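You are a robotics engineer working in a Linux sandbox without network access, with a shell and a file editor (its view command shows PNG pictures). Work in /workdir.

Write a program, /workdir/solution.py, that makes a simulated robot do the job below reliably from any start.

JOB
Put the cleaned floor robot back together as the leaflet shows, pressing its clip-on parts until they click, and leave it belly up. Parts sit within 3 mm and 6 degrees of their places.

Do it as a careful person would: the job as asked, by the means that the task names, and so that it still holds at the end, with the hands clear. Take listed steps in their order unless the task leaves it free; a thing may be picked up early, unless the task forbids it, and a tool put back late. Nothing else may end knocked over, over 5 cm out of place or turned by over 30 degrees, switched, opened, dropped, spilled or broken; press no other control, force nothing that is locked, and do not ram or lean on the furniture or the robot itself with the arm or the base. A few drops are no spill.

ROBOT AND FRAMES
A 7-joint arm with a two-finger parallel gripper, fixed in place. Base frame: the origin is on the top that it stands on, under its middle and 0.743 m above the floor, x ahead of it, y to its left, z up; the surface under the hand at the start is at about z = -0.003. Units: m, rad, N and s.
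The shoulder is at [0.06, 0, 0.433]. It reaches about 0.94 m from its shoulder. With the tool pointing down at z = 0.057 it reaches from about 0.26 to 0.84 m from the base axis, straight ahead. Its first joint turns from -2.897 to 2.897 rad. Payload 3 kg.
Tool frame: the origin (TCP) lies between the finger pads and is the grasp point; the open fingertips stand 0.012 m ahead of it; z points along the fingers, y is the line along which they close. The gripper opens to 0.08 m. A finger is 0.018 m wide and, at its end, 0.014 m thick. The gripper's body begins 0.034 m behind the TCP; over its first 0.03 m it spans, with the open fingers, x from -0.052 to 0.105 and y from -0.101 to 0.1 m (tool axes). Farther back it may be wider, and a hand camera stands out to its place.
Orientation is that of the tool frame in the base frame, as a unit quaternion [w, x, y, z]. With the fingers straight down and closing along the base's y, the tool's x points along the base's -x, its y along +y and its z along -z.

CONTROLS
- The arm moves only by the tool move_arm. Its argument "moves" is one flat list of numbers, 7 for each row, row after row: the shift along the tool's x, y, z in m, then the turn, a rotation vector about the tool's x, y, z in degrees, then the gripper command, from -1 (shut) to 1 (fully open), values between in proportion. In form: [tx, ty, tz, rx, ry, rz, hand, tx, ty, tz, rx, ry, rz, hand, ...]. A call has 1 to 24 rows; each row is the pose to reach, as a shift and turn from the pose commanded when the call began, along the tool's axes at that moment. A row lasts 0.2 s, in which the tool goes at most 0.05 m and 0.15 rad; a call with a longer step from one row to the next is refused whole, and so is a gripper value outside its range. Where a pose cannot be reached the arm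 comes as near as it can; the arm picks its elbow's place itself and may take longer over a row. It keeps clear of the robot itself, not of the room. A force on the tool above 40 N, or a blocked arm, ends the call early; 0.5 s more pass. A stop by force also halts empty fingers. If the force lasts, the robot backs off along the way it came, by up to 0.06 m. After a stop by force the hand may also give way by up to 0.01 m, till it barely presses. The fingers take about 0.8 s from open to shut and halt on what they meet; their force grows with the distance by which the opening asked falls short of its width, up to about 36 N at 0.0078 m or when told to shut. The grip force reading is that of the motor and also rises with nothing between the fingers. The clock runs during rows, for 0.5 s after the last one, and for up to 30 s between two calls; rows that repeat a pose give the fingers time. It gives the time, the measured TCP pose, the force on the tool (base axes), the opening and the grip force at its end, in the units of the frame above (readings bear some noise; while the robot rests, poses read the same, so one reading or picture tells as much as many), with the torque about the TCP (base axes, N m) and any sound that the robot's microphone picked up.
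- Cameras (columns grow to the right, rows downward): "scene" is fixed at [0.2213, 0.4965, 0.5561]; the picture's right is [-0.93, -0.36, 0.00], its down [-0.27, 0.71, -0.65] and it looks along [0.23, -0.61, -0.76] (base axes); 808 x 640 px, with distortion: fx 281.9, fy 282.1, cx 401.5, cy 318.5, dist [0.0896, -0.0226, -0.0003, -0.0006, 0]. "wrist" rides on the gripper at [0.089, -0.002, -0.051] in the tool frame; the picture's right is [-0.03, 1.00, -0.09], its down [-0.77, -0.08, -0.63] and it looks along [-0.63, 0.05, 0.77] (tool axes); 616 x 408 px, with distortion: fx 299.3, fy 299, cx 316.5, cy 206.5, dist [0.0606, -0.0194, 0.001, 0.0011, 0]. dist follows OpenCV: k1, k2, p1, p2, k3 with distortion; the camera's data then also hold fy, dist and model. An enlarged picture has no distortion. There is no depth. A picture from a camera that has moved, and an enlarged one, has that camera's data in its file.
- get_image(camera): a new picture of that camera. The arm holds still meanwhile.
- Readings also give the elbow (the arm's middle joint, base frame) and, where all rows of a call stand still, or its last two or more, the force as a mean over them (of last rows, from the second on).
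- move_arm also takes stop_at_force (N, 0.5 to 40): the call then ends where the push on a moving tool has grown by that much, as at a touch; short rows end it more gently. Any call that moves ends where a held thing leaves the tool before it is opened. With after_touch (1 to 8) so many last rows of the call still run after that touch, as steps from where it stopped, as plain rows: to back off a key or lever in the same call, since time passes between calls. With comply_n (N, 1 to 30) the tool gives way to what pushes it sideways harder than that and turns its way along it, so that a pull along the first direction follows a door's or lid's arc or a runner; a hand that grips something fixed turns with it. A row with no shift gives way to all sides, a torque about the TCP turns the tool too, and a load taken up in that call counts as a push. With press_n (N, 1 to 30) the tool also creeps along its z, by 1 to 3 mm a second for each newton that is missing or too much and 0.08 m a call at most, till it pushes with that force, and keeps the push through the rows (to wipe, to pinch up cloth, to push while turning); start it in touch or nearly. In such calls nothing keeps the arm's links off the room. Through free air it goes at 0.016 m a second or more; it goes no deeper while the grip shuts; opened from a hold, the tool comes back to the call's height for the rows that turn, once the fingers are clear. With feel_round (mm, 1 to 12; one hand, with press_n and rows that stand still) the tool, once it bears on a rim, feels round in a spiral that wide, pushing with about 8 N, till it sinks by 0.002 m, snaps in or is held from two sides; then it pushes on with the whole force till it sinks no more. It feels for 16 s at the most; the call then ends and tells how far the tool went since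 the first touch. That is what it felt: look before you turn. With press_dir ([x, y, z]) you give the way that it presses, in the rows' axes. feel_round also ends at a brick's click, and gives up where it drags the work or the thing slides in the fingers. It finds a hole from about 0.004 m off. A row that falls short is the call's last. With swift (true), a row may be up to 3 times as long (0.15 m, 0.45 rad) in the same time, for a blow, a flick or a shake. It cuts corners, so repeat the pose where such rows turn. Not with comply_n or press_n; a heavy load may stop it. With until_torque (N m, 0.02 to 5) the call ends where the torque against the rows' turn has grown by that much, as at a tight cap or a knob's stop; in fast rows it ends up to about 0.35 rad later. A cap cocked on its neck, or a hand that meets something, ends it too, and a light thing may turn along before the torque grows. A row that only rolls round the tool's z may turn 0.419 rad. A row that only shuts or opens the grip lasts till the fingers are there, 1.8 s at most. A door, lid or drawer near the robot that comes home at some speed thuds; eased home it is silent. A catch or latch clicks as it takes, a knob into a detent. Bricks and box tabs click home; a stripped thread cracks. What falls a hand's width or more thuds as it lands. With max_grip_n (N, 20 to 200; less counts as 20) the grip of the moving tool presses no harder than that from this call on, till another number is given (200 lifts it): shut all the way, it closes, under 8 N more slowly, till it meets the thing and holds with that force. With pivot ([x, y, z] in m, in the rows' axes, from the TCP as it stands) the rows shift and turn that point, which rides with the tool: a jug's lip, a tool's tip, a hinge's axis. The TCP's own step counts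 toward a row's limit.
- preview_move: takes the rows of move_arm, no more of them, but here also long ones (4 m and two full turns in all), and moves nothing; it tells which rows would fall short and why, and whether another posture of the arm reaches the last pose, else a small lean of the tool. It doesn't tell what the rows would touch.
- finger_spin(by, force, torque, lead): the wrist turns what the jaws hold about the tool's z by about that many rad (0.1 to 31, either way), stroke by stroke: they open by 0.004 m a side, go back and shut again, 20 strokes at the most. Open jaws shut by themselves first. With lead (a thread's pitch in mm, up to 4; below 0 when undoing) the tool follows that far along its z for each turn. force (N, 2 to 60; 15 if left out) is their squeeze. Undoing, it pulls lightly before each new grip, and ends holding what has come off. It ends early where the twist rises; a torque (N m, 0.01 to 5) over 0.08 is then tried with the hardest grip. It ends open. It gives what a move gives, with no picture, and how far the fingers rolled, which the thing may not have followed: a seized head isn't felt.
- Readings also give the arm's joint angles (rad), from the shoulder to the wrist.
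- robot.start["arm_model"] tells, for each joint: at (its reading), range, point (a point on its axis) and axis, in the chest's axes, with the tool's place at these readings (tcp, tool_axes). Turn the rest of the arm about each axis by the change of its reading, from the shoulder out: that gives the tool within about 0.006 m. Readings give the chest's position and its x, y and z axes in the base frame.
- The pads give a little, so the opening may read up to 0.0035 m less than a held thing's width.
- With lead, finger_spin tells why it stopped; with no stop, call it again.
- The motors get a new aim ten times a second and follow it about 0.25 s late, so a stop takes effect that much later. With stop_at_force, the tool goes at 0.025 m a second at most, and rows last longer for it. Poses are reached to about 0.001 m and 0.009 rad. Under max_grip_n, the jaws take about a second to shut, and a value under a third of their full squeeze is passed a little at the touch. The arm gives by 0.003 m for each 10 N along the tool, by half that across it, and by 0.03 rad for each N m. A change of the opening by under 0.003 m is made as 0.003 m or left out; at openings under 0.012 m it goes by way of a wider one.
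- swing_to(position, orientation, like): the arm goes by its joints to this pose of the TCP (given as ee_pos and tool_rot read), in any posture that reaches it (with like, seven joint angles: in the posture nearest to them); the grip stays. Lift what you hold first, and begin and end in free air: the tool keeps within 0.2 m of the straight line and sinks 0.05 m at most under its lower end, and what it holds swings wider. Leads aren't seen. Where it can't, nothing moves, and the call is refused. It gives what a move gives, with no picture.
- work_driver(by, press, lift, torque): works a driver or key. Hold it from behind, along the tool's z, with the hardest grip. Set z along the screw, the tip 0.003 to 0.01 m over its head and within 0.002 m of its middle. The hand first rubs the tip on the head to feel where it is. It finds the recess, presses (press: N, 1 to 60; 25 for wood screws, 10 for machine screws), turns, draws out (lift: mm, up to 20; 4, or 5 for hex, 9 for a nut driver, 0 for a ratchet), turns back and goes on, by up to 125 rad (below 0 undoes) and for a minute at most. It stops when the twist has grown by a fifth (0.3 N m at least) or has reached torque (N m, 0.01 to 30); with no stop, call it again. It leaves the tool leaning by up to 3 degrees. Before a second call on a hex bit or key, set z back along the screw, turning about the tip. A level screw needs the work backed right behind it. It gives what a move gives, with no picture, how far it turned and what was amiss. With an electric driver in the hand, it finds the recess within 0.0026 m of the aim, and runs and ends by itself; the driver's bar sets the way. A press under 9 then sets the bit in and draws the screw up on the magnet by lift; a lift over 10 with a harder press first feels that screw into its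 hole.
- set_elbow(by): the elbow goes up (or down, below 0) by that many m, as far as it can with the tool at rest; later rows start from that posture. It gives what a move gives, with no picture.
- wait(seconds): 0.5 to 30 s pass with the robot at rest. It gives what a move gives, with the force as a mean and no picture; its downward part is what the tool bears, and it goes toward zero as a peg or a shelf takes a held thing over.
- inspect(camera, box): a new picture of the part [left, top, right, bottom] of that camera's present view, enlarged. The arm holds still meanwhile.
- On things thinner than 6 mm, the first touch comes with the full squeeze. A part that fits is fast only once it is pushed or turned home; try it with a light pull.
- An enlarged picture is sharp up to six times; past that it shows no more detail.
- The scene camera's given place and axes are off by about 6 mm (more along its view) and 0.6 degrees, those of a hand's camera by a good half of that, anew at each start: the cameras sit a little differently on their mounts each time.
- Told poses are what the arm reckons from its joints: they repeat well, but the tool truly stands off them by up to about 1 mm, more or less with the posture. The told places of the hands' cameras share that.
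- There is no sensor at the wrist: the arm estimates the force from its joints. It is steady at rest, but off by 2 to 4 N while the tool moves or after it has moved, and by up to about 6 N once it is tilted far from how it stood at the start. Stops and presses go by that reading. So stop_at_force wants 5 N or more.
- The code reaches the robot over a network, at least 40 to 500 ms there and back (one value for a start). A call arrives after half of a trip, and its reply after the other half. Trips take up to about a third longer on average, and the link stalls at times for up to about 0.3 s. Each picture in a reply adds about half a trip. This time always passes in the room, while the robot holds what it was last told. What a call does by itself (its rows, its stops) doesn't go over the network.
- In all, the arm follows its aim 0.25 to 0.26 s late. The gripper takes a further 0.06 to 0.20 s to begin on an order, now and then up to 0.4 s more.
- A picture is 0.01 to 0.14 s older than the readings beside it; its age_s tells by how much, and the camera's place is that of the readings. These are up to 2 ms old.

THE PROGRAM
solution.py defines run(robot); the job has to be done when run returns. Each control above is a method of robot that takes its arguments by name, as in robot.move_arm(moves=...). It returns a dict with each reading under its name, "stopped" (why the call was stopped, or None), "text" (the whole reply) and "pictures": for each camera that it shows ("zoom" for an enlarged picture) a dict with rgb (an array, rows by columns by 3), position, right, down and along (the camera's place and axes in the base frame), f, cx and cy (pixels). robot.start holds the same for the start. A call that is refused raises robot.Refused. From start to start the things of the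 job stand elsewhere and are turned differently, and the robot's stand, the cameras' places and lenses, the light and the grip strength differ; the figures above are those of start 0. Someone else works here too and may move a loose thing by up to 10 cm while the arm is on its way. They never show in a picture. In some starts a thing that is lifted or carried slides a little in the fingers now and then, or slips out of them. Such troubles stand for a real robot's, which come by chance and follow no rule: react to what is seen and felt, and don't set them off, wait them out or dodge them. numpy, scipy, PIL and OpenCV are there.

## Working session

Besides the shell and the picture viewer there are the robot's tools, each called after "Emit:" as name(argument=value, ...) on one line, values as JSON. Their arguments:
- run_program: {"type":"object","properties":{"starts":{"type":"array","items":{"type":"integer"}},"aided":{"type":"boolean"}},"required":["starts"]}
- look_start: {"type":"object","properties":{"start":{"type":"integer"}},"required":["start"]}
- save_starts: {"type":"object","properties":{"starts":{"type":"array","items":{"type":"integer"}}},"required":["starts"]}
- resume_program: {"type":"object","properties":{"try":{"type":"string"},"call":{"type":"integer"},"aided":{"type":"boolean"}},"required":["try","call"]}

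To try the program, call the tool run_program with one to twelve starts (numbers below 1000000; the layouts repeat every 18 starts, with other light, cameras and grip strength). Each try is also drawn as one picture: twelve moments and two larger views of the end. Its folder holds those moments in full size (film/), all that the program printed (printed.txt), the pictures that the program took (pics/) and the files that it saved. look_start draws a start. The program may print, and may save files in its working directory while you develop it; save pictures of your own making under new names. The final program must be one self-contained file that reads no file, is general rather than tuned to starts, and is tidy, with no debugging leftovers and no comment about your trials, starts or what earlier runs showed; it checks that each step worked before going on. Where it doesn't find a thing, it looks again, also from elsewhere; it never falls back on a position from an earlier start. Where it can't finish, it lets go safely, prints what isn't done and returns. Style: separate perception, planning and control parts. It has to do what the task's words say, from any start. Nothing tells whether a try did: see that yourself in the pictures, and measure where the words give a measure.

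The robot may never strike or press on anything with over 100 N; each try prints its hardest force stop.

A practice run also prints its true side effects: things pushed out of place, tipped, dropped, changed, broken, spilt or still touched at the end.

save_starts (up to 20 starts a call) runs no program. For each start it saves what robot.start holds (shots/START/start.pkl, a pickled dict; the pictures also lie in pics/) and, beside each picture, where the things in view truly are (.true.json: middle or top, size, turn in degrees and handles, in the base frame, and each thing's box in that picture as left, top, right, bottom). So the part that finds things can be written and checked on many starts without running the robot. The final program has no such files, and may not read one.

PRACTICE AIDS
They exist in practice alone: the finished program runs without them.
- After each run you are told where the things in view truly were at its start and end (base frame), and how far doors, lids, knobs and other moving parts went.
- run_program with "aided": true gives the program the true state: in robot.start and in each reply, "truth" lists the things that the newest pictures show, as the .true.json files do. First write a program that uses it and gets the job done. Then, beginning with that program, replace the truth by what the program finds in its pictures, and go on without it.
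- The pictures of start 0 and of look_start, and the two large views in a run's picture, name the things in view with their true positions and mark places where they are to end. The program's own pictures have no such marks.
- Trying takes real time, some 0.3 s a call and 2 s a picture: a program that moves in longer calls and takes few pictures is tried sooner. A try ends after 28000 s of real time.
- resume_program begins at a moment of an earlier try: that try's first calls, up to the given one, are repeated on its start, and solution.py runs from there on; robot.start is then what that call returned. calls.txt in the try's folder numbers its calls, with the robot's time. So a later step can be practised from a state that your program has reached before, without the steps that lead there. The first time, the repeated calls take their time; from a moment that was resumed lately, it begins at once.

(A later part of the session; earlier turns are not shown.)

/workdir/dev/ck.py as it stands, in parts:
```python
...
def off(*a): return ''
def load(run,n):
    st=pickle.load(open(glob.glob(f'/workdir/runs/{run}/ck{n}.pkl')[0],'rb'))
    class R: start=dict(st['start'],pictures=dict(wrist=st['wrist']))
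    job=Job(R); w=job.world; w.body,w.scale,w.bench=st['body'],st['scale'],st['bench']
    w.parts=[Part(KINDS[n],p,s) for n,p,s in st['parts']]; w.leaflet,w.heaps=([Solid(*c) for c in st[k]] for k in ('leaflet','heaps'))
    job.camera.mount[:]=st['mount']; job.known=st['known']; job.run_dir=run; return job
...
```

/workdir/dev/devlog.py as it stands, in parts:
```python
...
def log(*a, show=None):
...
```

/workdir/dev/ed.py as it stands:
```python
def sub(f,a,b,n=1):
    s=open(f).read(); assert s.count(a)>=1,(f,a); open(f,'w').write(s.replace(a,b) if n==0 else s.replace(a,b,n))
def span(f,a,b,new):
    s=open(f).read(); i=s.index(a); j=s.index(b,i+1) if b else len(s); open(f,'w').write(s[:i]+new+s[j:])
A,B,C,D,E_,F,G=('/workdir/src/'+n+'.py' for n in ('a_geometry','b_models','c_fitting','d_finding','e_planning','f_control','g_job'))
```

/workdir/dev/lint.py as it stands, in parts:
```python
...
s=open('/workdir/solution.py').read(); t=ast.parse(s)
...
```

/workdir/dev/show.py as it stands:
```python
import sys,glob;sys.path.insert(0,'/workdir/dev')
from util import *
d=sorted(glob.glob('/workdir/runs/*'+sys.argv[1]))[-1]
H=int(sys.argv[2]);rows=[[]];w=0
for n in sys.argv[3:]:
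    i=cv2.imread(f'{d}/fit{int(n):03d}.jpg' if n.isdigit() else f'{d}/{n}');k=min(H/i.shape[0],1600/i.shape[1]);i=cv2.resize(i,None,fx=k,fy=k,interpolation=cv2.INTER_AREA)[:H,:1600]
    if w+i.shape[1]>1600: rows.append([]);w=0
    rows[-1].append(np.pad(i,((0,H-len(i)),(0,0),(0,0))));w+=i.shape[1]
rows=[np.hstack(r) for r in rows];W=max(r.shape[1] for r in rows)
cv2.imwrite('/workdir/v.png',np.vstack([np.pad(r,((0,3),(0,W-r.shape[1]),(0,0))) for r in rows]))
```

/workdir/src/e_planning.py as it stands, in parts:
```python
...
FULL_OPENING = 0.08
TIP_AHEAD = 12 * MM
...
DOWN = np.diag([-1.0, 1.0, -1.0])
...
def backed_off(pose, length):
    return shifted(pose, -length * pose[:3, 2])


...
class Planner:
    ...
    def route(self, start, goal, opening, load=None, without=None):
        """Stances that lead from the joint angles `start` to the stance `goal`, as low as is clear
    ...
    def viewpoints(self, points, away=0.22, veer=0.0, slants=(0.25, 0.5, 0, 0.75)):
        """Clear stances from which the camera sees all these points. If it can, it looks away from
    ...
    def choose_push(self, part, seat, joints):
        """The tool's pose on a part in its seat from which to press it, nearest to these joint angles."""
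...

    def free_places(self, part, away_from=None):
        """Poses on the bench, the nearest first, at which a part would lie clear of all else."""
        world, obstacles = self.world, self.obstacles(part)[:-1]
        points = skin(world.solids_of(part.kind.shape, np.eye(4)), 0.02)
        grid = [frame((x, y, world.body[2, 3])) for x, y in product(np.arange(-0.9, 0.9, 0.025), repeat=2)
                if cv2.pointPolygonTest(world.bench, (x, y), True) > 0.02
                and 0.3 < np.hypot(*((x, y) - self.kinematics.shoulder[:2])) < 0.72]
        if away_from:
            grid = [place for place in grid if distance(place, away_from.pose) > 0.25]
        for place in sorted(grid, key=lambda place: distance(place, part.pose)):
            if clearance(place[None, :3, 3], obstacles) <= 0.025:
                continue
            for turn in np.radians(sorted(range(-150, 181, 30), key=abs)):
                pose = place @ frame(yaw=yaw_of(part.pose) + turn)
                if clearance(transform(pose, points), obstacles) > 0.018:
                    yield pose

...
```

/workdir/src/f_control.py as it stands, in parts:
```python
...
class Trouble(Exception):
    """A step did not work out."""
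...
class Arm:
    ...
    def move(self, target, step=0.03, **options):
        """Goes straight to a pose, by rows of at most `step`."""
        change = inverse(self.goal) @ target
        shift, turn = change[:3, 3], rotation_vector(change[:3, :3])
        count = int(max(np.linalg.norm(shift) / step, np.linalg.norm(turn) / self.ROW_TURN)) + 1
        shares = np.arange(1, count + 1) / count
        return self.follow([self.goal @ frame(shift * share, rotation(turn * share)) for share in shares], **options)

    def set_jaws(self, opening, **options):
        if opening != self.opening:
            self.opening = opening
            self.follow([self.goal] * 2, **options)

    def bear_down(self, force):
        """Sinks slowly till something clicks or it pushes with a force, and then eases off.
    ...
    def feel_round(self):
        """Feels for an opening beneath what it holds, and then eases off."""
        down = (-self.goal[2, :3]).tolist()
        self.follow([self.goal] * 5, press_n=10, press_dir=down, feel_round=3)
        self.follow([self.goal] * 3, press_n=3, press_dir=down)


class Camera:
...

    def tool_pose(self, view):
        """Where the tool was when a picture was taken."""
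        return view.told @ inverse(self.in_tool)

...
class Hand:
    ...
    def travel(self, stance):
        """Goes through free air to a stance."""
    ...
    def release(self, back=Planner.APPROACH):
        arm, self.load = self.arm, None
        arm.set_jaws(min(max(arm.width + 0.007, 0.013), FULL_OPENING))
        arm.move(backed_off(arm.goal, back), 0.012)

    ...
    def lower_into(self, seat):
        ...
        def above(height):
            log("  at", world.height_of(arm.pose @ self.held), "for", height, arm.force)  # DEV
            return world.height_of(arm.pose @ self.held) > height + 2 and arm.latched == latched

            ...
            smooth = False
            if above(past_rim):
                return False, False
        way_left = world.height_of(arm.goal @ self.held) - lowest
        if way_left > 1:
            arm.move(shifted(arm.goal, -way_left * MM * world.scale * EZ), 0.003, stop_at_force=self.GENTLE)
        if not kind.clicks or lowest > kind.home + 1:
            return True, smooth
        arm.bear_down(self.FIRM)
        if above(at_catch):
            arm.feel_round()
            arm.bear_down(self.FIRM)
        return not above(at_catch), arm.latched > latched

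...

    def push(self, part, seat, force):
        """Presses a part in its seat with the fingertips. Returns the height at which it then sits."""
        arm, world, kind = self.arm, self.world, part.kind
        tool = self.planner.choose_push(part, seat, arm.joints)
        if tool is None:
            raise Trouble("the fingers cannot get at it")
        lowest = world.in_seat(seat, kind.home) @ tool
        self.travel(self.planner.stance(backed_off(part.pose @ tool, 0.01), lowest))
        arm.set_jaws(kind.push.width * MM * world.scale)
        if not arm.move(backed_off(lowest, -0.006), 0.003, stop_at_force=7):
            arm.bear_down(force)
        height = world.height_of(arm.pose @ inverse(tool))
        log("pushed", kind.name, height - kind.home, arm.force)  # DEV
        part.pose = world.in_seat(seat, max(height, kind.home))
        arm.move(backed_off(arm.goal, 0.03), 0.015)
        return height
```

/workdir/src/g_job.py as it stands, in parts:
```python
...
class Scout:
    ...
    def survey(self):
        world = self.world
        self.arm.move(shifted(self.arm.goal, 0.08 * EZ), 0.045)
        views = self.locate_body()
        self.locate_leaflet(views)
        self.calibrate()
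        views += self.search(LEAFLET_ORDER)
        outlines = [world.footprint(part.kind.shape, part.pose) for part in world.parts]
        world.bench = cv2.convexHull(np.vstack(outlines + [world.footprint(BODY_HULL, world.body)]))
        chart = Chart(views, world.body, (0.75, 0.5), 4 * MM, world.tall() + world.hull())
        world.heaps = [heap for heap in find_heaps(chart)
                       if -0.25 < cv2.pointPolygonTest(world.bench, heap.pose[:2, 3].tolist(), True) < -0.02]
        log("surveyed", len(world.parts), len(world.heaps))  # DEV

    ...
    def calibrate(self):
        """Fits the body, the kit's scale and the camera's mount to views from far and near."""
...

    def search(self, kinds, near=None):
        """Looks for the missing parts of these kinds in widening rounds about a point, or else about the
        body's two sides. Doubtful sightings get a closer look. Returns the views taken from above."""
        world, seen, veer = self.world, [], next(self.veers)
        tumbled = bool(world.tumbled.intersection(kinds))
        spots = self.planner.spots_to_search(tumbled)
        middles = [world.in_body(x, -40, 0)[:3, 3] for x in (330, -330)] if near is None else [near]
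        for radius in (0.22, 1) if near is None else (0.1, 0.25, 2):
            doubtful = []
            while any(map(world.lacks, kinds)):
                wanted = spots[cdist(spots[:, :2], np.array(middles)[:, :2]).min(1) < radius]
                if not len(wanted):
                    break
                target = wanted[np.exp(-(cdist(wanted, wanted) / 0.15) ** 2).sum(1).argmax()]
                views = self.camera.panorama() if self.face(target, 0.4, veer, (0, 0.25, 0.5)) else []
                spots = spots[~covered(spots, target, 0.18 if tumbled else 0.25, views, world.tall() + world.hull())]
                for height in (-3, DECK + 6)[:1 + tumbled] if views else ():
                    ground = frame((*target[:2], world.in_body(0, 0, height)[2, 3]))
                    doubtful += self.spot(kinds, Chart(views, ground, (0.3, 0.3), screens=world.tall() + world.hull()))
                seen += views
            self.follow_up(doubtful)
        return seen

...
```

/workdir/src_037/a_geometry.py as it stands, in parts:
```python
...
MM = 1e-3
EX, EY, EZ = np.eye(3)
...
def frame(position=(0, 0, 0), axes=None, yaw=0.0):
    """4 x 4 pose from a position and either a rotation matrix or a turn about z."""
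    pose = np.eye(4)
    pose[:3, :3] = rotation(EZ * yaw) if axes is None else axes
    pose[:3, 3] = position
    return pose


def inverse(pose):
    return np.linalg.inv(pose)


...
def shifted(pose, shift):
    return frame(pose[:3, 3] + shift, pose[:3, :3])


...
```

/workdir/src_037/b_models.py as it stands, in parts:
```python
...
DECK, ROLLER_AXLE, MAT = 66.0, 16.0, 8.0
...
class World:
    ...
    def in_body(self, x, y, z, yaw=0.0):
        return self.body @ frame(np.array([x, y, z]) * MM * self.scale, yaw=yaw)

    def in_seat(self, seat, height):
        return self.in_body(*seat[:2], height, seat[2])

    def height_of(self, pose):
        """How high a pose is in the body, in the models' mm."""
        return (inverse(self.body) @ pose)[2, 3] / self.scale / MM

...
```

```bash
cd /workdir && ./lgr 047_start168 150 171 190; echo ...; ./lgr 047_start168 197 235 190
```

```text
153 294: gripped 0.0298 0.0301 [1 0.7 0.4] 
156 296: in hand 0.971 0.939 <0.7 -0.1 -0.8|0.1 0.4 0.4> {-0.6 0.1 -0.5|0 t1}  #20
160 303: in hand 0.933 0.943 <-0.4 0.1 0.6|0.1 -0.4 0.1> {-0.4 0.7 -1.1|0 t1}  #21
160 303: body 0.962 0.29 <-0.5 0.8 -0.2|0.1 0.1 0> 2  #22
162 307: release at 56.38 0 
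163 312:   ~ moved brush roller [0 0 -15] 0 t15 
164 314:   ~ moved floor robot body [0 0 24] 0 t1 
164 314:   ~ moved battery pack [0 -1 24] 0 t1 
164 314:   ~ moved brush roller [-1 0 25] 0 t16 
164 314:   ~ moved battery cover [0 -1 23] 0 t1 
165 315:   ~ moved battery pack [1 2 2] 0 t1 
165 315:   ~ moved battery cover [1 2 3] -1 t1 
166 316:   ~ moved floor robot body [0 0 -26] 0 t0 
166 316:   ~ moved battery pack [0 -1 -26] 0 t0 
166 316:   ~ moved brush roller [1 0 -27] 0 t15 
166 316:   ~ moved battery cover [0 -1 -26] 0 t0 
167 319:   > stopped in row 10: touch 
168 320:   bears [-1.5 -0.6 10.8] [0.4 1.39e-14 2.8] 
169 322:   > stopped in row 3: touch 
169 322: pushed brush roller 2.43 [1.5 -0.3 1.3] 
170 323: SEATED brush roller 0 {-0.5 -0.8 -0.7|0 t0} 
170 323: ---- checkpoint 
...
197 370:   > heard: pop | stopped in row 3: touch 
197 370:   at 62.67 for 61 [-1 -0.5 1] 
198 370: in hand 0.981 0.596 <-0.2 0 0|-0.1 0 0.1> {0.5 -0.9 -1.4|-1 t1}  #28
198 370: release at 62.67 0 
203 378:   > stopped in row 5: touch 
204 380:   > heard: snap 
204 380:   bears [-0.8 -0.9 9.8] [0.3 0.2 1.6] 
205 380: pushed axle clip 3.43 [-0.4 -0.8 7.8] 
206 381: SEATED axle clip 1 {0.9 0.1 -3.1|-0 t0} 
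206 381: ---- checkpoint 
209 386: examined axle clip 0.94 0.94 1 {-0.1 0.3 -2.2|-0 t0}  #29
209 386: grasp axle clip 0.0121 0.00171 True 0.0291 0.045 
211 392: confirm 0.955 0.974 1 {-0.2 0.2 -1.6|-1 t0}  #30
215 400: gripped 0.0282 0.0291 [1.2 -0.5 2.2] 
217 401: in hand 0.994 0.758 <0.2 -0.1 0.4|0 0.1 0> {-0.5 0.4 -1.6|-1 t0}  #31
221 408: in hand 0.919 0.758 <0.3 0 -0.3|0 2.0 0> {0.3 -0.5 -2.0|-0 t2}  #32
221 408: body 0.952 0.455 <0.7 -0.1 -0.1|0.1 -0.1 -0.1> 1  #33
223 412:   at 62.42 for 62 [-0.2 -1.6 3.9] 
224 414:   bears [-0.5 -3 14] [0.484 -0.496 4.08] 
225 415:   > heard: snap | stopped in row 3: touch 
225 415:   at 61.3 for 61 [0.3 1.9 0.9] 
225 415:   at 61.3 for 61 [0.3 1.9 0.9] 
225 415: release at 61.3 1 
227 418: SEATED axle clip 1 {0.2 0.4 -3.2|-0 t0} 
227 418: ---- checkpoint 
232 426: examined brush guard 0.926 0.926 1 {0 -1.5 -1.7|0 t6}  #34
232 426: grasp brush guard 0.0228 0 True 0.0136 0.03 
234 442: confirm 0.931 0.941 1 {-0.1 -1.5 -1.8|0 t6}  #35
```

```bash
cd /workdir && grep -H "moved floor robot body" runs/0[234]*/log.txt | python3 -c "
import sys,re
for l in sys.stdin:
    m=re.search(r'body \[(\S+) (\S+) (\S+)\]',l); v=[abs(float(x)) for x in m.groups()]
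    if v[2]>1.5 or max(v)>4: print(l.strip().replace('runs/','').replace('/log.txt','').replace('~ moved floor robot',''))
" | cut -c1-90; grep -n "^ROLLER" -A9 src/b_models.py; ./lg 047_start168 "grasp brush roller"; grep -n "def body_shape" -A45 src/b_models.py
```

```text
028_start57:112 181:    body [-1 -5 0] 0
029_start81:100 166:    body [-5 -3 0] 1
030_start107:174 340:    body [-7 -16 0] 4
033_start102:974 2694:    body [21 5 0] -7 t0
036_start133:326 826:    body [-1 -1 25] 0 t0
036_start133:328 829:    body [0 1 -27] 0 t0
047_start150:166 313:    body [1 0 24] 0 t1
047_start150:168 316:    body [1 1 -26] 0 t0
047_start168:164 314:    body [0 0 24] 0 t1
047_start168:166 316:    body [0 0 -26] 0 t0
047_start186:160 301:    body [0 0 24] 0 t0
047_start186:162 304:    body [1 0 -26] 0 t0
325:ROLLER = Kind(
326-    "brush roller", roller_shape(),
327-    top=Paint((-60, -30, 0, 30, 60), (-5, 5), 27, ORANGE, (0.4, 2)), flank=Paint((-50, 0, 50), (0,), 16, ORANGE, (0.4, 2)),
328-    seats=[(0, 12, 0)], entry=53.5, home=41, floor=63, push=Grip(ALONG, 0, 31),
329-    grips=[Grip(ACROSS, 31, 8.5), Grip(ACROSS, 31, 10, OFF_CENTRE, seats=False),
330-           Grip(ACROSS, 7, 11.5, ((88, 0), (-88, 0)), seats=False)],
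331-    handles=[Handle(EY, 31, (-55, 0, 55), (0,), (16,))])
332-CLIP = Kind(
333-    "axle clip", clip_shape(),
334-    top=Paint((-8, 0, 8), (-2, 2), 18, YELLOW, (0.28, 2), (0.9, 3)), flank=Paint((-8, 0, 8), (0,), 9, YELLOW, (0.28, 2)),
146 279: grasp brush roller 0.0148 0 True 0.0301 0.046 
127:def body_shape():
128-    shape = Shape(spacing=3.0)
129-    shape.rectangle((0, 82, DECK), (110.8, 50.9))
130-    shape.rectangle((0, 12, DECK), (159.0, 74.9))
131-    shape.rectangle((0, 12, DECK - 3), (152, 61.9), contrast=-1)
132-    shape.rectangle((0, -70.1, DECK), (94.9, 74.9))
133-    half = [(13.9, -104.6), (13.9, -89.5), (38.4, -89.5), (38.4, -50.7), (13.9, -50.7), (13.9, -35.7)]
134-    shape.outline(half + [(-x, y) for x, y in half[::-1]], DECK - 3, contrast=-1)
135-    shape.rectangle((98.2, 98.1, DECK + 0.2), (50.3, 32.4), contrast=1)
136-    shape.circle((0, -127.3, DECK), 14.4)
137-    for side in (-1, 1):
138-        shape.rectangle((side * 126.2, 12, DECK), (31.8, 83.8))
139-        shape.rectangle((side * 93.1, 12, DECK), (17.8, 30.8))
140-        shape.rectangle((side * 34, -128.2, DECK + 0.6), (16.3, 20.3))
141-        shape.circle((side * 108.1, -104.2, DECK + 1.3), 13)
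142-        for x, y in ((130.1, 76.1), (68, 64.1), (62.1, -44.1), (130.2, -62.1)):
143-            shape.circle((side * x, y, DECK + 0.4), 2.9, weight=0.5)
144-        shape.circle((side * 108.1, -104.2, DECK + 11.2), 2.9, weight=0.5)
145-        shape.circle((side * 60, 129.1, DECK + 8), 2.9, weight=0.5)
146-    return shape
147-
148-
149-def body_hull():
150-    """The body as an obstacle: a square with round corners, its bays and its pegs."""
151-    shape = Shape().box((0, 0, DECK / 2), (300, 170, DECK)).box((0, 0, DECK / 2), (170, 300, DECK))
152-    for x, y in product((-85, 85), repeat=2):
153-        shape.cylinder((x, y, DECK / 2), EZ, 130, DECK)
154-    bays = [block((x - length / 2, x + length / 2), (y - width / 2, y + width / 2), (floor, DECK + 8))
155-            for x, y, length, width, floor in BAYS]
156-    shape.solids = [Hollowed(shape.solids, bays)]
157-    for side in (-1, 1):
158-        shape.cylinder((side * 108.1, -104.2, DECK + 5.6), EZ, 6, 11.2)
159-        shape.cylinder((side * 60, 129.1, DECK + 4), EZ, 6, 8)
160-    return shape
161-
162-
163-def leaflet_shape():
164-    """An A3 sheet that leans back on a prop. Its origin is the middle of its lower edge."""
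165-    top, front, half = 297 * LEAFLET_LEAN[:, 1], LEAFLET_LEAN[:, 2], 210 * EX
166-    shape = Shape(6.0).line(-half, half, front, -EZ).line(top + half, top - half, front, EZ, weight=3)
167-    shape.line(half, half + top, front, EX).line(top - half, -half, front, -EX)
168-    shape.solids = [block((-210, 210), (0, 297), (-10, -1)).placed(frame(axes=LEAFLET_LEAN)),
169-                    block((-210, 210), (100, 190), (5, 130)), block((-210, 210), (150, 170), (130, 245))]
170-    return shape
171-
172-
```

```bash
cd /workdir && python3 dev/show.py 047_start168 420 22; for r in runs/03[568]_* runs/047_*; do echo -n "$(basename $r) $(grep -m1 calibrated $r/log.txt | awk '{print $5}') "; grep -A14 "grasp brush roller .* True" $r/log.txt | grep "release at\|grasp brush roller" | sed 's/.*grasp brush roller//; s/.*release//' | tr '\n' ' '; echo; done | cut -c1-130
```

```text
035_start109 0.979  0.341 0.244 True 0.0303 0.046   at 54.36 0  
035_start111 0.935  0.00275 0 True 0.029 0.045   at 56.37 0  
035_start112 0.997  0.385 0.023 True 0.0309 0.047   at 56.98 0  
035_start115 0.956  0.0269 0 True 0.0296 0.046   at 56.64 0  
035_start117 0.948  0.0158 0 True 0.0294 0.045   at 57.58 0  
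035_start118 0.994  0.0147 0 True 0.0308 0.047   at 57.21 0  
035_start120 0.981  0.0145 0 True 0.0304 0.046   at 57.45 0  
035_start121 0.922  0.165 0.144 True 0.0286 0.045   at 57.91 0  
035_start122 0.955  0.0394 0 True 0.0296 0.046   at 56.95 0  
035_start123 0.976  0.262 0.214 True 0.0302 0.046   at 56.21 0  
036_start127 0.98  0.0733 0 True 0.0304 0.046   0.0734 0 True 0.0304 0.046   at 56.77 0  
036_start129 0.935  0.00276 0 True 0.029 0.045   at 56.69 0  
036_start131 0.957  0.0199 0 True 0.0297 0.046  
036_start132 0.971  0.0146 0 True 0.0301 0.046   at 57.3 0  
036_start133 0.958  0.0268 0 True 0.0297 0.046   at 56.75 0  
036_start134 0.994  0.0192 0 True 0.0308 0.047   at 55.06 0  
036_start135 0.946  0.0157 0 True 0.0293 0.045   0.0468 0 True 0.0293 0.045   at 57.68 0  
036_start137 0.973  0.0203 0 True 0.0302 0.046   at 56.78 0  
036_start139 0.923  0.0913 0.0701 True 0.0286 0.045   at 55.51 0  
038_start150 0.969  0.0148 0 True 0.03 0.046   at 56.54 0  
047_start150 0.969  0.0148 0 True 0.03 0.046   at 56.75 0  
047_start154 0.992  0.0147 0 True 0.0308 0.047   at 56.53 0  
047_start155 0.976  0.0201 0 True 0.0303 0.046   at 57.42 0  
047_start156 0.983  0.0145 0 True 0.0305 0.046   at 57.76 0  
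047_start158 0.955  0.0396 0 True 0.0296 0.046   at 56.79 0  
047_start160 0.924  0.569 0.244 True 0.0287 0.045   at 56.47 0  
047_start168 0.969  0.0148 0 True 0.0301 0.046   at 56.38 0  
047_start186 0.968  0.0146 0 True 0.03 0.046   at 56.09 0  
```

View /workdir/v.png

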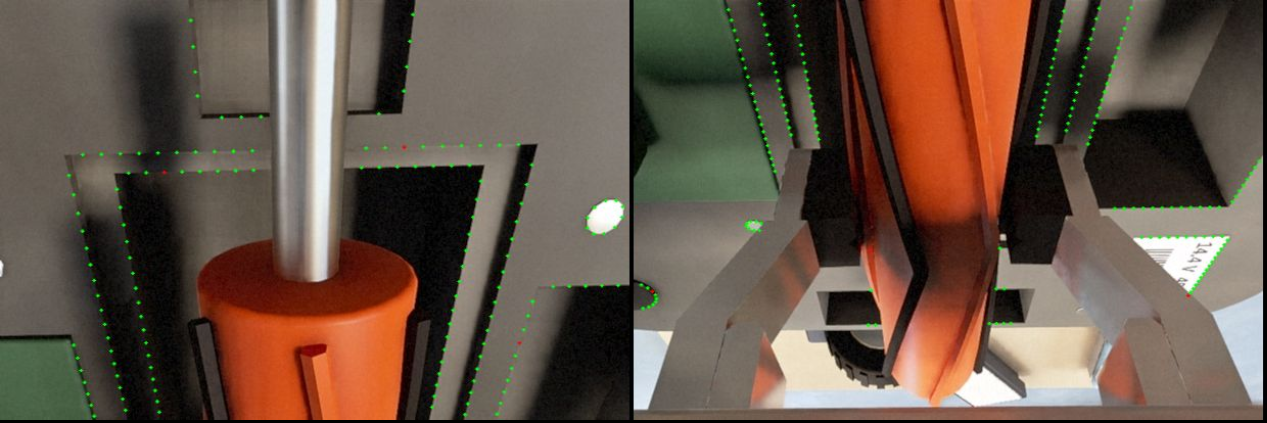

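```bash
cd /workdir && python3 - <<'E'
import glob,re
for r in sorted(glob.glob('runs/029_*')+glob.glob('runs/03[3568]_*')+glob.glob('runs/047_*')):
    L=open(r+'/log.txt').read().splitlines(); out={}; last={}; z=[]
    for l in L:
        if m:=re.search(r'pushed ([a-z ]+) (\S+) \[',l): last[m[1]]=float(m[2])
        if m:=re.search(r'SEATED ([a-z ]+) \S+ \{\S+ \S+ (\S+)\|',l):
            if m[1] in last: out.setdefault(m[1].split()[-1],[]).append(round(last.pop(m[1]),1))
            z.append(float(m[2]))
    c=next(l for l in L if 'calibrated' in l)
    print(r[5:].replace('_start',' '),int(r.split('start')[1])%18,' '.join(f'{k[:4]}{v}'.replace('[',' ').replace(']','') for k,v in out.items()),'| z %.1f..%.1f'%(min(z),max(z)) if z else '',re.search(r'<\S+ \S+ (\S+)\|',c)[1],c.split()[-1])
E
```

```text
029 12 12   5.5 20
029 55 1 pack -0.0 roll 0.1 modu 0.7, 0.1 box 0.1 scre -0.1 filt 0.2 plat 0.8 | z -1.2..1.2 -0.4 20
029 57 3 pack -0.2 roll 0.4 modu 0.8, 0.8 box 0.1 scre 0.2 filt -0.1 plat -0.1 | z -1.4..1.5 -5.6 17
029 62 8 pack -0.1 roll 0.1 modu 0.6, 0.5 box 0.1 scre -0.2 filt -0.1 plat 0.3 | z -1.4..1.7 -7.8 19
029 72 0 pack -0.9 roll -1.2 modu -0.6, -0.4 box -0.8 scre -1.2 filt -1.0 plat -0.8 | z 0.3..2.9 -2.0 15
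029 77 5 pack -1.1 roll -1.1 modu -0.6, -0.5 box -0.7 scre -1.0 filt -0.8 plat -0.5 | z -0.2..2.1 -6.7 17
029 78 6 pack -0.1 roll -0.0 modu 0.6, 0.5 box 0.4 scre 0.1 filt 0.3 | z -1.3..1.9 7.9 20
029 79 7 pack -0.3 roll -0.0 modu 0.6, 0.4 box -0.1 scre -0.3 filt 0.2 | z -1.1..1.6 6.3 15
029 81 9 pack -0.0 roll 0.9 modu 1.5, 0.6 box 1.0 scre 0.7 filt 1.4 plat 1.4 | z -2.4..1.2 9.6 20
029 83 11 pack -0.6 roll 0.0 modu 0.4, 0.4 box -0.2 scre -0.7 filt -0.4 cast 0.0 | z -1.2..1.4 6.6 19
029 88 16 pack -0.6 roll 0.2 modu 0.9, 1.1 box 0.0 scre -0.0 filt 0.0 | z -0.8..1.7 2.8 19
029 89 17 pack -0.6 roll -0.2 modu 0.5, 0.2 box -0.1 scre -0.5 filt -0.1 plat 0.2 | z -0.9..2.2 3.3 20
033 100 10 pack 0.1 roll 0.0 modu 1.5, 1.1 box 0.3 scre -0.0 filt 0.1 plat 1.0 | z -1.8..1.5 1.0 19
033 102 12 pack -0.1 roll 0.4 modu 1.1, 0.7 box 0.2 scre -0.2 filt 0.2 plat 0.7 | z -1.2..1.3 2.5 20
033 104 14 pack -0.9 roll -0.6 modu -0.0, -0.3 box -0.7 scre -0.7 filt -0.3 plat 0.3 | z -1.0..1.9 1.1 20
033 105 15 pack -0.7 roll -0.4 modu 0.2, -0.0 box -0.4 scre -0.7 filt -0.4 plat 0.3 | z -0.8..1.6 2.5 20
033 107 17 pack -1.4 roll -1.1 modu 0.2, 0.1 box -0.9 scre -1.4 filt -1.0 plat -0.2 | z -0.6..2.7 -2.2 20
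033 90 0 pack -0.2 roll 0.4 modu 0.9, 0.5 box 0.3 scre 0.0 filt 0.2 | z -1.3..1.6 -7.4 17
033 92 2 pack 0.4 roll 0.4 modu 0.9, 0.8 box 0.6 scre -0.2 filt 0.3 plat 0.7 | z -1.4..1.2 1.1 19
033 94 4 pack -0.0 roll 0.1 modu 1.1, 0.4 box 0.2 scre -0.1 filt 0.2 plat 0.6 | z -1.8..1.5 -1.4 19
035 109 1 pack 0.2 cove 0.9 roll 0.6 modu 1.1, 0.7 box 0.1 scre 0.0 filt 0.1 plat 0.5 | z -0.9..1.5 7.3 20
035 111 3 pack 0.2 roll -0.6 modu 1.1, 0.6 box 0.1 scre -0.5 filt -0.3 plat 0.1 | z -1.1..1.4 2.7 19
035 112 4 pack 0.5 roll 0.6 modu 1.6, 1.2 box 0.4 scre 0.5 filt 0.5 plat 0.6 | z -2.1..0.9 -1.0 20
035 115 7 pack -0.3 roll 0.0 modu 1.4, 0.3 box -0.0 scre -0.1 filt 0.1 plat 0.6 | z -1.4..1.6 1.8 20
035 117 9 pack 0.1 roll 0.6 modu 1.7, 2.3 box 0.4 scre 0.6 filt 0.5 plat 1.4 | z -2.2..0.8 9.9 20
035 118 10 pack -0.9 roll -0.5 modu -0.5, 0.6 box -0.6 scre -0.6 filt -0.6 plat 0.3 | z -1.4..2.1 0.9 20
035 120 12 pack -0.5 roll 0.1 modu 0.6, 0.1 box -0.5 scre -0.6 filt -0.4 plat -0.2 | z -0.9..1.7 2.0 20
035 121 13 pack -0.7 roll -0.1 modu 0.1, -0.1 box -0.3 scre -1.0 filt -0.4 | z -0.4..2.1 0.9 19
035 122 14 pack -0.4 roll -0.6 modu -0.2, -0.3 box -0.4 scre -0.7 filt -0.5 plat 0.3 | z -0.7..1.8 2.2 20
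035 123 15 pack -0.1 roll -0.6 modu 0.3, 0.1 box -0.4 scre -1.1 filt -0.6 plat -0.1 | z -1.1..1.3 2.4 20
036 127 1 pack -0.7 roll -0.6 modu 0.1, 0.2 box -0.5 scre -0.4 filt -0.5 plat 0.3 | z -0.3..2.1 -0.5 20
036 129 3 pack -1.2 cove -0.2 roll -1.3 modu -0.2, 0.1 box -0.6 scre -1.1 filt -1.1 plat -0.1 | z -0.9..2.2 -4.3 19
036 131 5 pack -0.2 roll -0.3 modu 0.7, 0.3 box -0.1 scre -0.5 filt -0.0 plat 0.3 | z -0.9..1.2 -3.3 19
036 132 6 pack -0.0 roll 0.4 modu 1.1, 1.1 box 0.3 scre -0.1 filt 0.2 plat 1.0 | z -0.7..2.2 -2.7 17
036 133 7 pack 0.4 roll 1.3 modu 1.8, 1.4 box 1.2 scre 0.8 filt 1.3 | z -2.3..0.6 -2.9 19
036 134 8 pack -1.2 roll -1.1 modu -0.6, -0.1 box -1.1 scre -1.2 filt -0.7 plat -0.4 | z -0.2..2.7 2.6 19
036 135 9 pack -0.0 roll 0.3 modu 0.4, 0.6 box -0.2 scre -0.7 filt -0.1 plat -0.2 | z -0.7..1.8 -0.2 19
036 137 11 pack -2.0 roll -1.6 modu -0.9, -0.2 box -1.4 scre -1.8 filt -1.7 plat -1.1 | z -0.2..2.6 2.1 17
036 139 13 pack -1.0 roll -0.9 modu -0.1, -0.1 box -0.6 scre -0.7 filt -0.7 plat -0.4 | z -0.1..2.3 -5.0 19
038 150 6 pack 0.3 roll 0.7 modu 1.6, 1.0 box 0.5 scre 0.5 filt 0.7 | z -1.8..1.2 3.3 20
047 150 6 pack 1.0 roll 1.5 modu 2.5, 2.2 box 1.9 scre 1.3 filt 1.8 | z -2.7..0.5 4.1 20
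047 154 10 pack -0.3 roll 0.1 modu 0.4, 0.8 box 0.1 scre -0.3 filt -0.0 | z -1.6..1.6 -4.8 20
047 155 11 pack -0.0 roll 0.1 modu 0.7, 0.6 box 0.0 scre -0.1 filt 0.2 plat 1.1 | z -1.6..0.8 -4.5 19
047 156 12 pack -0.7 roll -0.2 modu -0.3, -0.2 box -0.6 scre -1.2 filt -0.7 plat -0.0 | z -0.2..2.0 0.2 20
047 158 14 pack -0.7 roll -0.9 modu -0.2, 0.4 box -0.4 scre -0.5 filt -0.5 plat -0.1 | z -0.9..1.8 -2.5 20
047 160 16 pack 0.5 roll 0.4 modu 0.7, 0.8 box 0.5 scre 0.3 filt 0.7 plat 1.1 | z -1.1..1.0 -9.5 15
047 168 6 pack 1.9 roll 2.4 clip 3.4 modu 2.6, 3.5 box 2.3 scre 1.8 filt 2.4 plat 3.2 | z -3.2..-0.3 -7.3 13
047 186 6 pack 1.4 roll 2.2 clip 3.2 modu 2.8, 3.3 box 2.2 scre 1.9 filt 2.1 | z -3.3..0.3 -3.9 20
```

```bash
cd /workdir; sed -n 1,45p src/c_fitting.py; sed -n 416,480p src/b_models.py; grep -n "^BAYS\|^DECK\|^MAT\|^ALONG" -A1 src/b_models.py; grep -n "class Grip" -A12 src/b_models.py; diff -rq src src_037
```

```text
# ======================================================================================
# Perception: pictures and model fitting
# ======================================================================================

def told_pose(picture):
    """The camera's pose as the robot reports it."""
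    u, _, vt = np.linalg.svd(np.c_[picture["right"], picture["down"], picture["along"]])
    return frame(picture["position"], u @ vt)


class View:
    """An undistorted picture. `mount` is the shared correction of the camera's told pose,
    `screens` are solids in the base frame that may hide things."""

    def __init__(self, picture, mount, screens=()):
        self.rgb = np.ascontiguousarray(picture["rgb"], np.uint8)
        self.f, self.centre = picture["f"], np.array([picture["cx"], picture["cy"]])
        self.told, self.mount, self.screens = told_pose(picture), mount, list(screens)
        self.brightness = np.median(self.tones(1)[::8, ::8])

    @property
    def pose(self):
        return self.told @ self.mount

    def project(self, points):
        """Pixels and depths of points in the base frame."""
        local = transform(inverse(self.pose), points)
        depth = np.maximum(local[..., 2], 1e-6)
        return local[..., :2] / depth[..., None] * self.f + self.centre, depth

    def shows(self, points, screens=()):
        pixels, _ = self.project(points)
        inside = ((pixels > 3) & (pixels < np.array(self.rgb.shape[1::-1]) - 4)).all(1)
        for solid in (*self.screens, *screens):
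            inside[inside] = ~solid.hides(points[inside], self.pose[:3, 3], MM)
        return inside

    def tones(self, blur):
        """Square-root tones, which even out the grain, smoothed by about `blur` pixels."""
        return self._smoothed(int(np.clip(np.round(2 * np.log2(max(blur, 0.5))), -1, 8)))

    @lru_cache(maxsize=48)
    def _smoothed(self, level):
        tones = cv2.LUT(self.rgb, np.sqrt(np.arange(8, 264, dtype=np.float32) / 263))
        return cv2.GaussianBlur(tones, (0, 0), 2 ** (level / 2))
        self.bench, self.tumbled = None, set()

    def in_body(self, x, y, z, yaw=0.0):
        return self.body @ frame(np.array([x, y, z]) * MM * self.scale, yaw=yaw)

    def in_seat(self, seat, height):
        return self.in_body(*seat[:2], height, seat[2])

    def height_of(self, pose):
        """How high a pose is in the body, in the models' mm."""
        return (inverse(self.body) @ pose)[2, 3] / self.scale / MM

    def over_body(self, pose):
        return self.hull()[0].distance_from(np.r_[pose[:2, 3], self.body[2, 3] + 0.01]) < 0

    def ground_under(self, pose):
        """The height of the mat or the deck beneath a pose."""
        return self.body[2, 3] + DECK * MM * self.scale * self.over_body(pose)

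    def core_of(self, kind, pose):
        return transform(pose, kind.shape.core * self.scale)

    def foot_of(self, kind, pose):
        """The height of what a part at this pose lies on."""
        return pose[2, 3] if tilt_of(pose) < 0.25 else transform(pose, kind.shape.extent * self.scale)[:, 2].min()

    def has_room(self, kind, pose, *without):
        """Whether nothing known lies where a part of this kind would."""
        spine = transform(pose, np.outer((-0.6, 0, 0.6), kind.shape.solids[0].half[0] * EX) + 0.009 * EZ)
        twins = [self.core_of(kind, part.pose) for part in self.parts if part.kind is kind and part not in without]
        return (clearance(spine, self.around(*without)) > (-0.004 if kind in self.tumbled else 0.005)
                and all(np.linalg.norm(twin - self.core_of(kind, pose)) > 0.014 for twin in twins))

    def move_body(self, pose):
        for part in self.parts:
            if part.seat:
                part.pose = pose @ inverse(self.body) @ part.pose
        self.body = pose

    def loose(self, kind):
        return [part for part in self.parts if part.kind is kind and not part.seat]

    def free_seats(self, kind):
        taken = [part.seat[:2] for part in self.parts if part.kind is kind and part.seat]
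        return [seat for seat in kind.seats if seat[:2] not in taken]

    def seat_under(self, kind, pose):
        """The free seat, if any, that a part at this pose has entered."""
        for x, y, yaw in self.free_seats(kind):
            offset = inverse(self.in_body(x, y, kind.entry, yaw)) @ pose
            askew = wrap(yaw_of(offset), 2 * np.pi if kind is ROLLER else kind.period)
            if np.hypot(*offset[:2, 3]) < 0.004 and offset[2, 3] < 0 and tilt_of(offset) < 0.12:
                if abs(askew) < 0.07 or kind is CASTER:
                    return x, y, yaw + yaw_of(offset) - askew
        return None

    def lacks(self, kind):
        return len(self.loose(kind)) < len(self.free_seats(kind))

    def solids_of(self, shape, pose):
        return [solid.placed(pose, self.scale) for solid in shape.solids]

    def corners_of(self, shape, pose):
        return np.vstack([solid.corners() for solid in self.solids_of(shape, pose)])

121:DECK, ROLLER_AXLE, MAT = 66.0, 16.0, 8.0
122:BAYS = [(-126.2, 12, 32, 84, 22), (126.2, 12, 32, 84, 22), (0, -70.1, 77, 39, 25), (0, -70.1, 28, 69, 40),
123-        (0, 82, 111, 51, 30), (0, 12, 152, 62, 38), (0, -70.1, 95, 75, 62), (0, 12, 159, 75, 62)]
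--
305:ALONG, ACROSS = 0.0, np.pi / 2
306-OFF_CENTRE = ((20, 0), (-20, 0), (40, 0), (-40, 0))
261:class Grip:
262-    """Where the fingers go on a part: the direction in which they close, the width between them,
263-    the height of their tips and the places (x, y) that will do.
264-    A grip that cannot seat the part serves to fetch it from an awkward spot."""
265-    closing: float
266-    width: float
267-    tip: float
268-    places: tuple = ((0, 0),)
269-    seats: bool = True
270-
271-
272-@dataclass
273-class Handle:
```

```bash
cd /workdir && cat > /tmp/e.py <<'E'
exec(open('/workdir/dev/ed.py').read())
sub(B,"""(0, -70.1, 95, 75, 62), (0, 12, 159, 75, 62)]
""","""(0, -70.1, 95, 75, 62), (0, 12, 159, 75, 62)]
BARE_DECK = [(-88, 92), (-92, -52), (92, -52)]
""")
sub(B,"entry=53.5, home=41, floor=63,","entry=53.5, home=41, floor=64.5,")
sub(E_,'''    def free_places(self''','''    def choose_touch(self, joints):
        """The tool's pose with its fingertips on a bare spot of the deck, nearest to these joint angles."""
        obstacles, options = self.obstacles(), []
        for (x, y), turn in product(BARE_DECK, np.arange(0, 6.28, np.pi / 4)):
            tool = self.world.in_body(x, y, DECK, turn) @ frame(TIP_AHEAD * EZ, DOWN)
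            stance = self.stance(backed_off(tool, self.APPROACH), tool)
            if stance:
                crowding = self.crowding(backed_off(tool, 0.005), 0.0, obstacles)
                options.append((10 * crowding + np.abs(stance.joints - joints).sum(), tool))
        return min(options, key=lambda option: option[0], default=(0, None))[1]

    def free_places(self''')
span(F,'''    def push(self, part, seat, force):''',None,'''    def touch(self, highest, lowest, opening, force):
        """Presses the fingertips on what they meet between two poses of the tool. Returns the pose reached."""
        arm = self.arm
        self.travel(self.planner.stance(backed_off(highest, 0.01), lowest))
        arm.set_jaws(opening)
        if not arm.move(backed_off(lowest, -0.006), 0.003, stop_at_force=7):
            arm.bear_down(force)
        reached = arm.pose
        arm.move(backed_off(arm.goal, 0.03), 0.015)
        return reached

    def push(self, part, seat, force):
        """Presses a part in its seat with the fingertips. Returns the height at which it then sits."""
        world, kind = self.world, part.kind
        tool = self.planner.choose_push(part, seat, self.arm.joints)
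        if tool is None:
            raise Trouble("the fingers cannot get at it")
        reached = self.touch(part.pose @ tool, world.in_seat(seat, kind.home) @ tool, kind.push.width * MM * world.scale, force)
        height = world.height_of(reached @ inverse(tool))
        log("pushed", kind.name, height - kind.home, self.arm.force)  # DEV
        part.pose = world.in_seat(seat, max(height, kind.home))
        return height


''')
sub(F,'''        arm, self.load = self.arm, None
        arm.set_jaws(min(max(arm.width + 0.007, 0.013), FULL_OPENING))
''','''        """Opens the jaws a little and backs off. Jaws that brace against a bay's walls are slackened first."""
        arm, self.load = self.arm, None
        arm.set_jaws(min(max(arm.width + 0.007, 0.013), FULL_OPENING))
        log("opened", arm.opening - arm.width)  # DEV
        if arm.width < arm.opening - 0.003:
            arm.set_jaws(arm.width)
''')
sub(F,'''    def tool_pose(self, view):''','''    def shift_mount(self, shift):
        """Notes that the camera sits off its supposed place by a shift along the tool's axes."""
        self.mount[:3, 3] += shift @ self.in_tool[:3, :3]

    def tool_pose(self, view):''')
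sub(F,'''        arm.bear_down(self.FIRM)
        if above(at_catch):''','''        arm.bear_down(self.GENTLE if arm.latched > latched else self.FIRM)
        if above(at_catch):''')
sub(F,"press_n=10, press_dir=down","press_n=8, press_dir=down")
sub(G,'''        self.calibrate()
''','''        self.calibrate()
        with suppress(Trouble):
            self.feel_deck()
''')
sub(G,'''    def search(self, kinds''','''    def feel_deck(self):
        """Touches the deck, which tells better than pictures how high it is and how far back the camera sits."""
        tool = self.planner.choose_touch(self.arm.joints)
        if tool is not None:
            rise = self.hand.touch(backed_off(tool, 0.005), tool, 0.0, self.hand.GENTLE)[2, 3] - tool[2, 3]
            log("deck rise", rise * 1e3, inverse(self.world.body) @ tool, self.arm.joints)  # DEV
            if abs(rise) < 0.005:
                self.camera.shift_mount(-rise * EZ)
                self.world.body = shifted(self.world.body, rise * EZ)

    def search(self, kinds''')
E
python3 /tmp/e.py && python3 build.py && python3 dev/lint.py && python3 build.py aid devlog; grep -n "mount" src/c_fitting.py; grep -n "^UNMOVED" src/*.py
cat > dev/q4.py <<'E'
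exec(open('/workdir/dev/ck.py').read())
seen=set()
for r in sorted(glob.glob('runs/03[356]_*')+glob.glob('runs/047_*')):
    lay=int(r.split('start')[1])%18
    if lay in seen: continue
    seen.add(lay); n=min(int(f.split('ck')[-1][:-4]) for f in glob.glob(r+'/ck*.pkl'))
    job=load(r[5:],n); w=job.world; pl=job.planner; w.parts=[]
    st=next(pl.viewpoints(w.in_body(0,0,DECK)[None,:3,3],0.19,3,(0.6,0.2,0)))
    t=pl.choose_touch(st.joints); s=pl.stance(backed_off(t,0.015),t)
    print(lay,((inverse(w.body)@t)[:3,3]*1e3).round(),s.joints.round(1),round(pl.crowding(backed_off(t,0.005),0.0,pl.obstacles()),2),len(pl.route(st.joints,s,0.08)))
E
python3 dev/q4.py
```

```text
2359 lines
unused ['_', '__init__']
undefined []
longest [128, 129, 129, 129, 130, 130, 130, 130]
2474 lines
12:    """An undistorted picture. `mount` is the shared correction of the camera's told pose,
15:    def __init__(self, picture, mount, screens=()):
18:        self.told, self.mount, self.screens = told_pose(picture), mount, list(screens)
23:        return self.told @ self.mount
135:    With `calibrate` the camera mount shared by the views is corrected too.
168:            views[0].mount[:] = views[0].mount @ frame(step[7:10], rotation(step[10:13]))
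173:    """How the samples move across their edges with pose, scale, camera mount and station."""
src/c_fitting.py:124:UNMOVED = (0.001, 0.001, 0.0007, 0.003, 0.003, 0.005)
10 [-91. -52.  77.] [ 0.9  0.4  0.   2.7  0.  -0.  -3.2] 0.0 1
12 [-90. -51.  77.] [ 0.4  0.5  0.   2.5  0.   0.1 -3. ] 0.0 1
14 [-88. -50.  75.] [ 0.2  0.5  0.   2.5  0.   0.1 -2.9] 0.0 1
15 [-90. -51.  76.] [ 1.   0.5 -0.   2.5 -0.   0.2 -2.9] 0.0 1
17 [-88.  92.  78.] [ 0.   0.6 -0.   2.2 -0.   0.3 -3.1] 0.0 1
0 [-85.  89.  76.] [-0.   0.5 -0.   2.6 -0.   0.1 -2.9] 0.0 1
2 [-86. -49.  74.] [ 0.2  0.5 -0.   2.7 -0.  -0.  -3. ] 0.0 1
4 [-92. -52.  78.] [ 0.3  0.5 -0.   2.5 -0.   0.2 -2.9] 0.0 1
1 [-86.  90.  77.] [-0.3  0.6  0.   2.2  0.   0.3 -3.1] 0.0 1
3 [ 86. -49.  74.] [ 0.9  0.8  0.   1.9  0.   0.5 -3.1] 0.0 1
7 [-84.  88.  75.] [ 0.4  0.5  0.   2.4  0.   0.2 -2.7] 0.0 1
9 [-83.  87.  75.] [-0.8  0.7 -0.   2.1 -0.   0.4 -3.1] 0.0 1
13 [-81.  85.  73.] [ 0.4  0.5 -0.   2.6 -0.   0.  -2.9] 0.0 1
5 [-88. -50.  75.] [ 0.7  0.4 -0.   2.9 -0.  -0.1 -3.4] 0.0 1
6 [-85.  89.  76.] [ 0.4  0.5  0.   2.6  0.   0.1 -3.5] 0.0 1
8 [-87.  91.  78.] [ 0.4  0.5  0.   2.5  0.   0.1 -2.8] 0.0 1
11 [-86.  90.  76.] [ 0.4  0.5  0.   2.5  0.   0.1 -2.8] 0.0 1
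16 [-81.  85.  73.] [ 0.4  0.5  0.   2.6  0.   0.1 -2.8] 0.0 1
```

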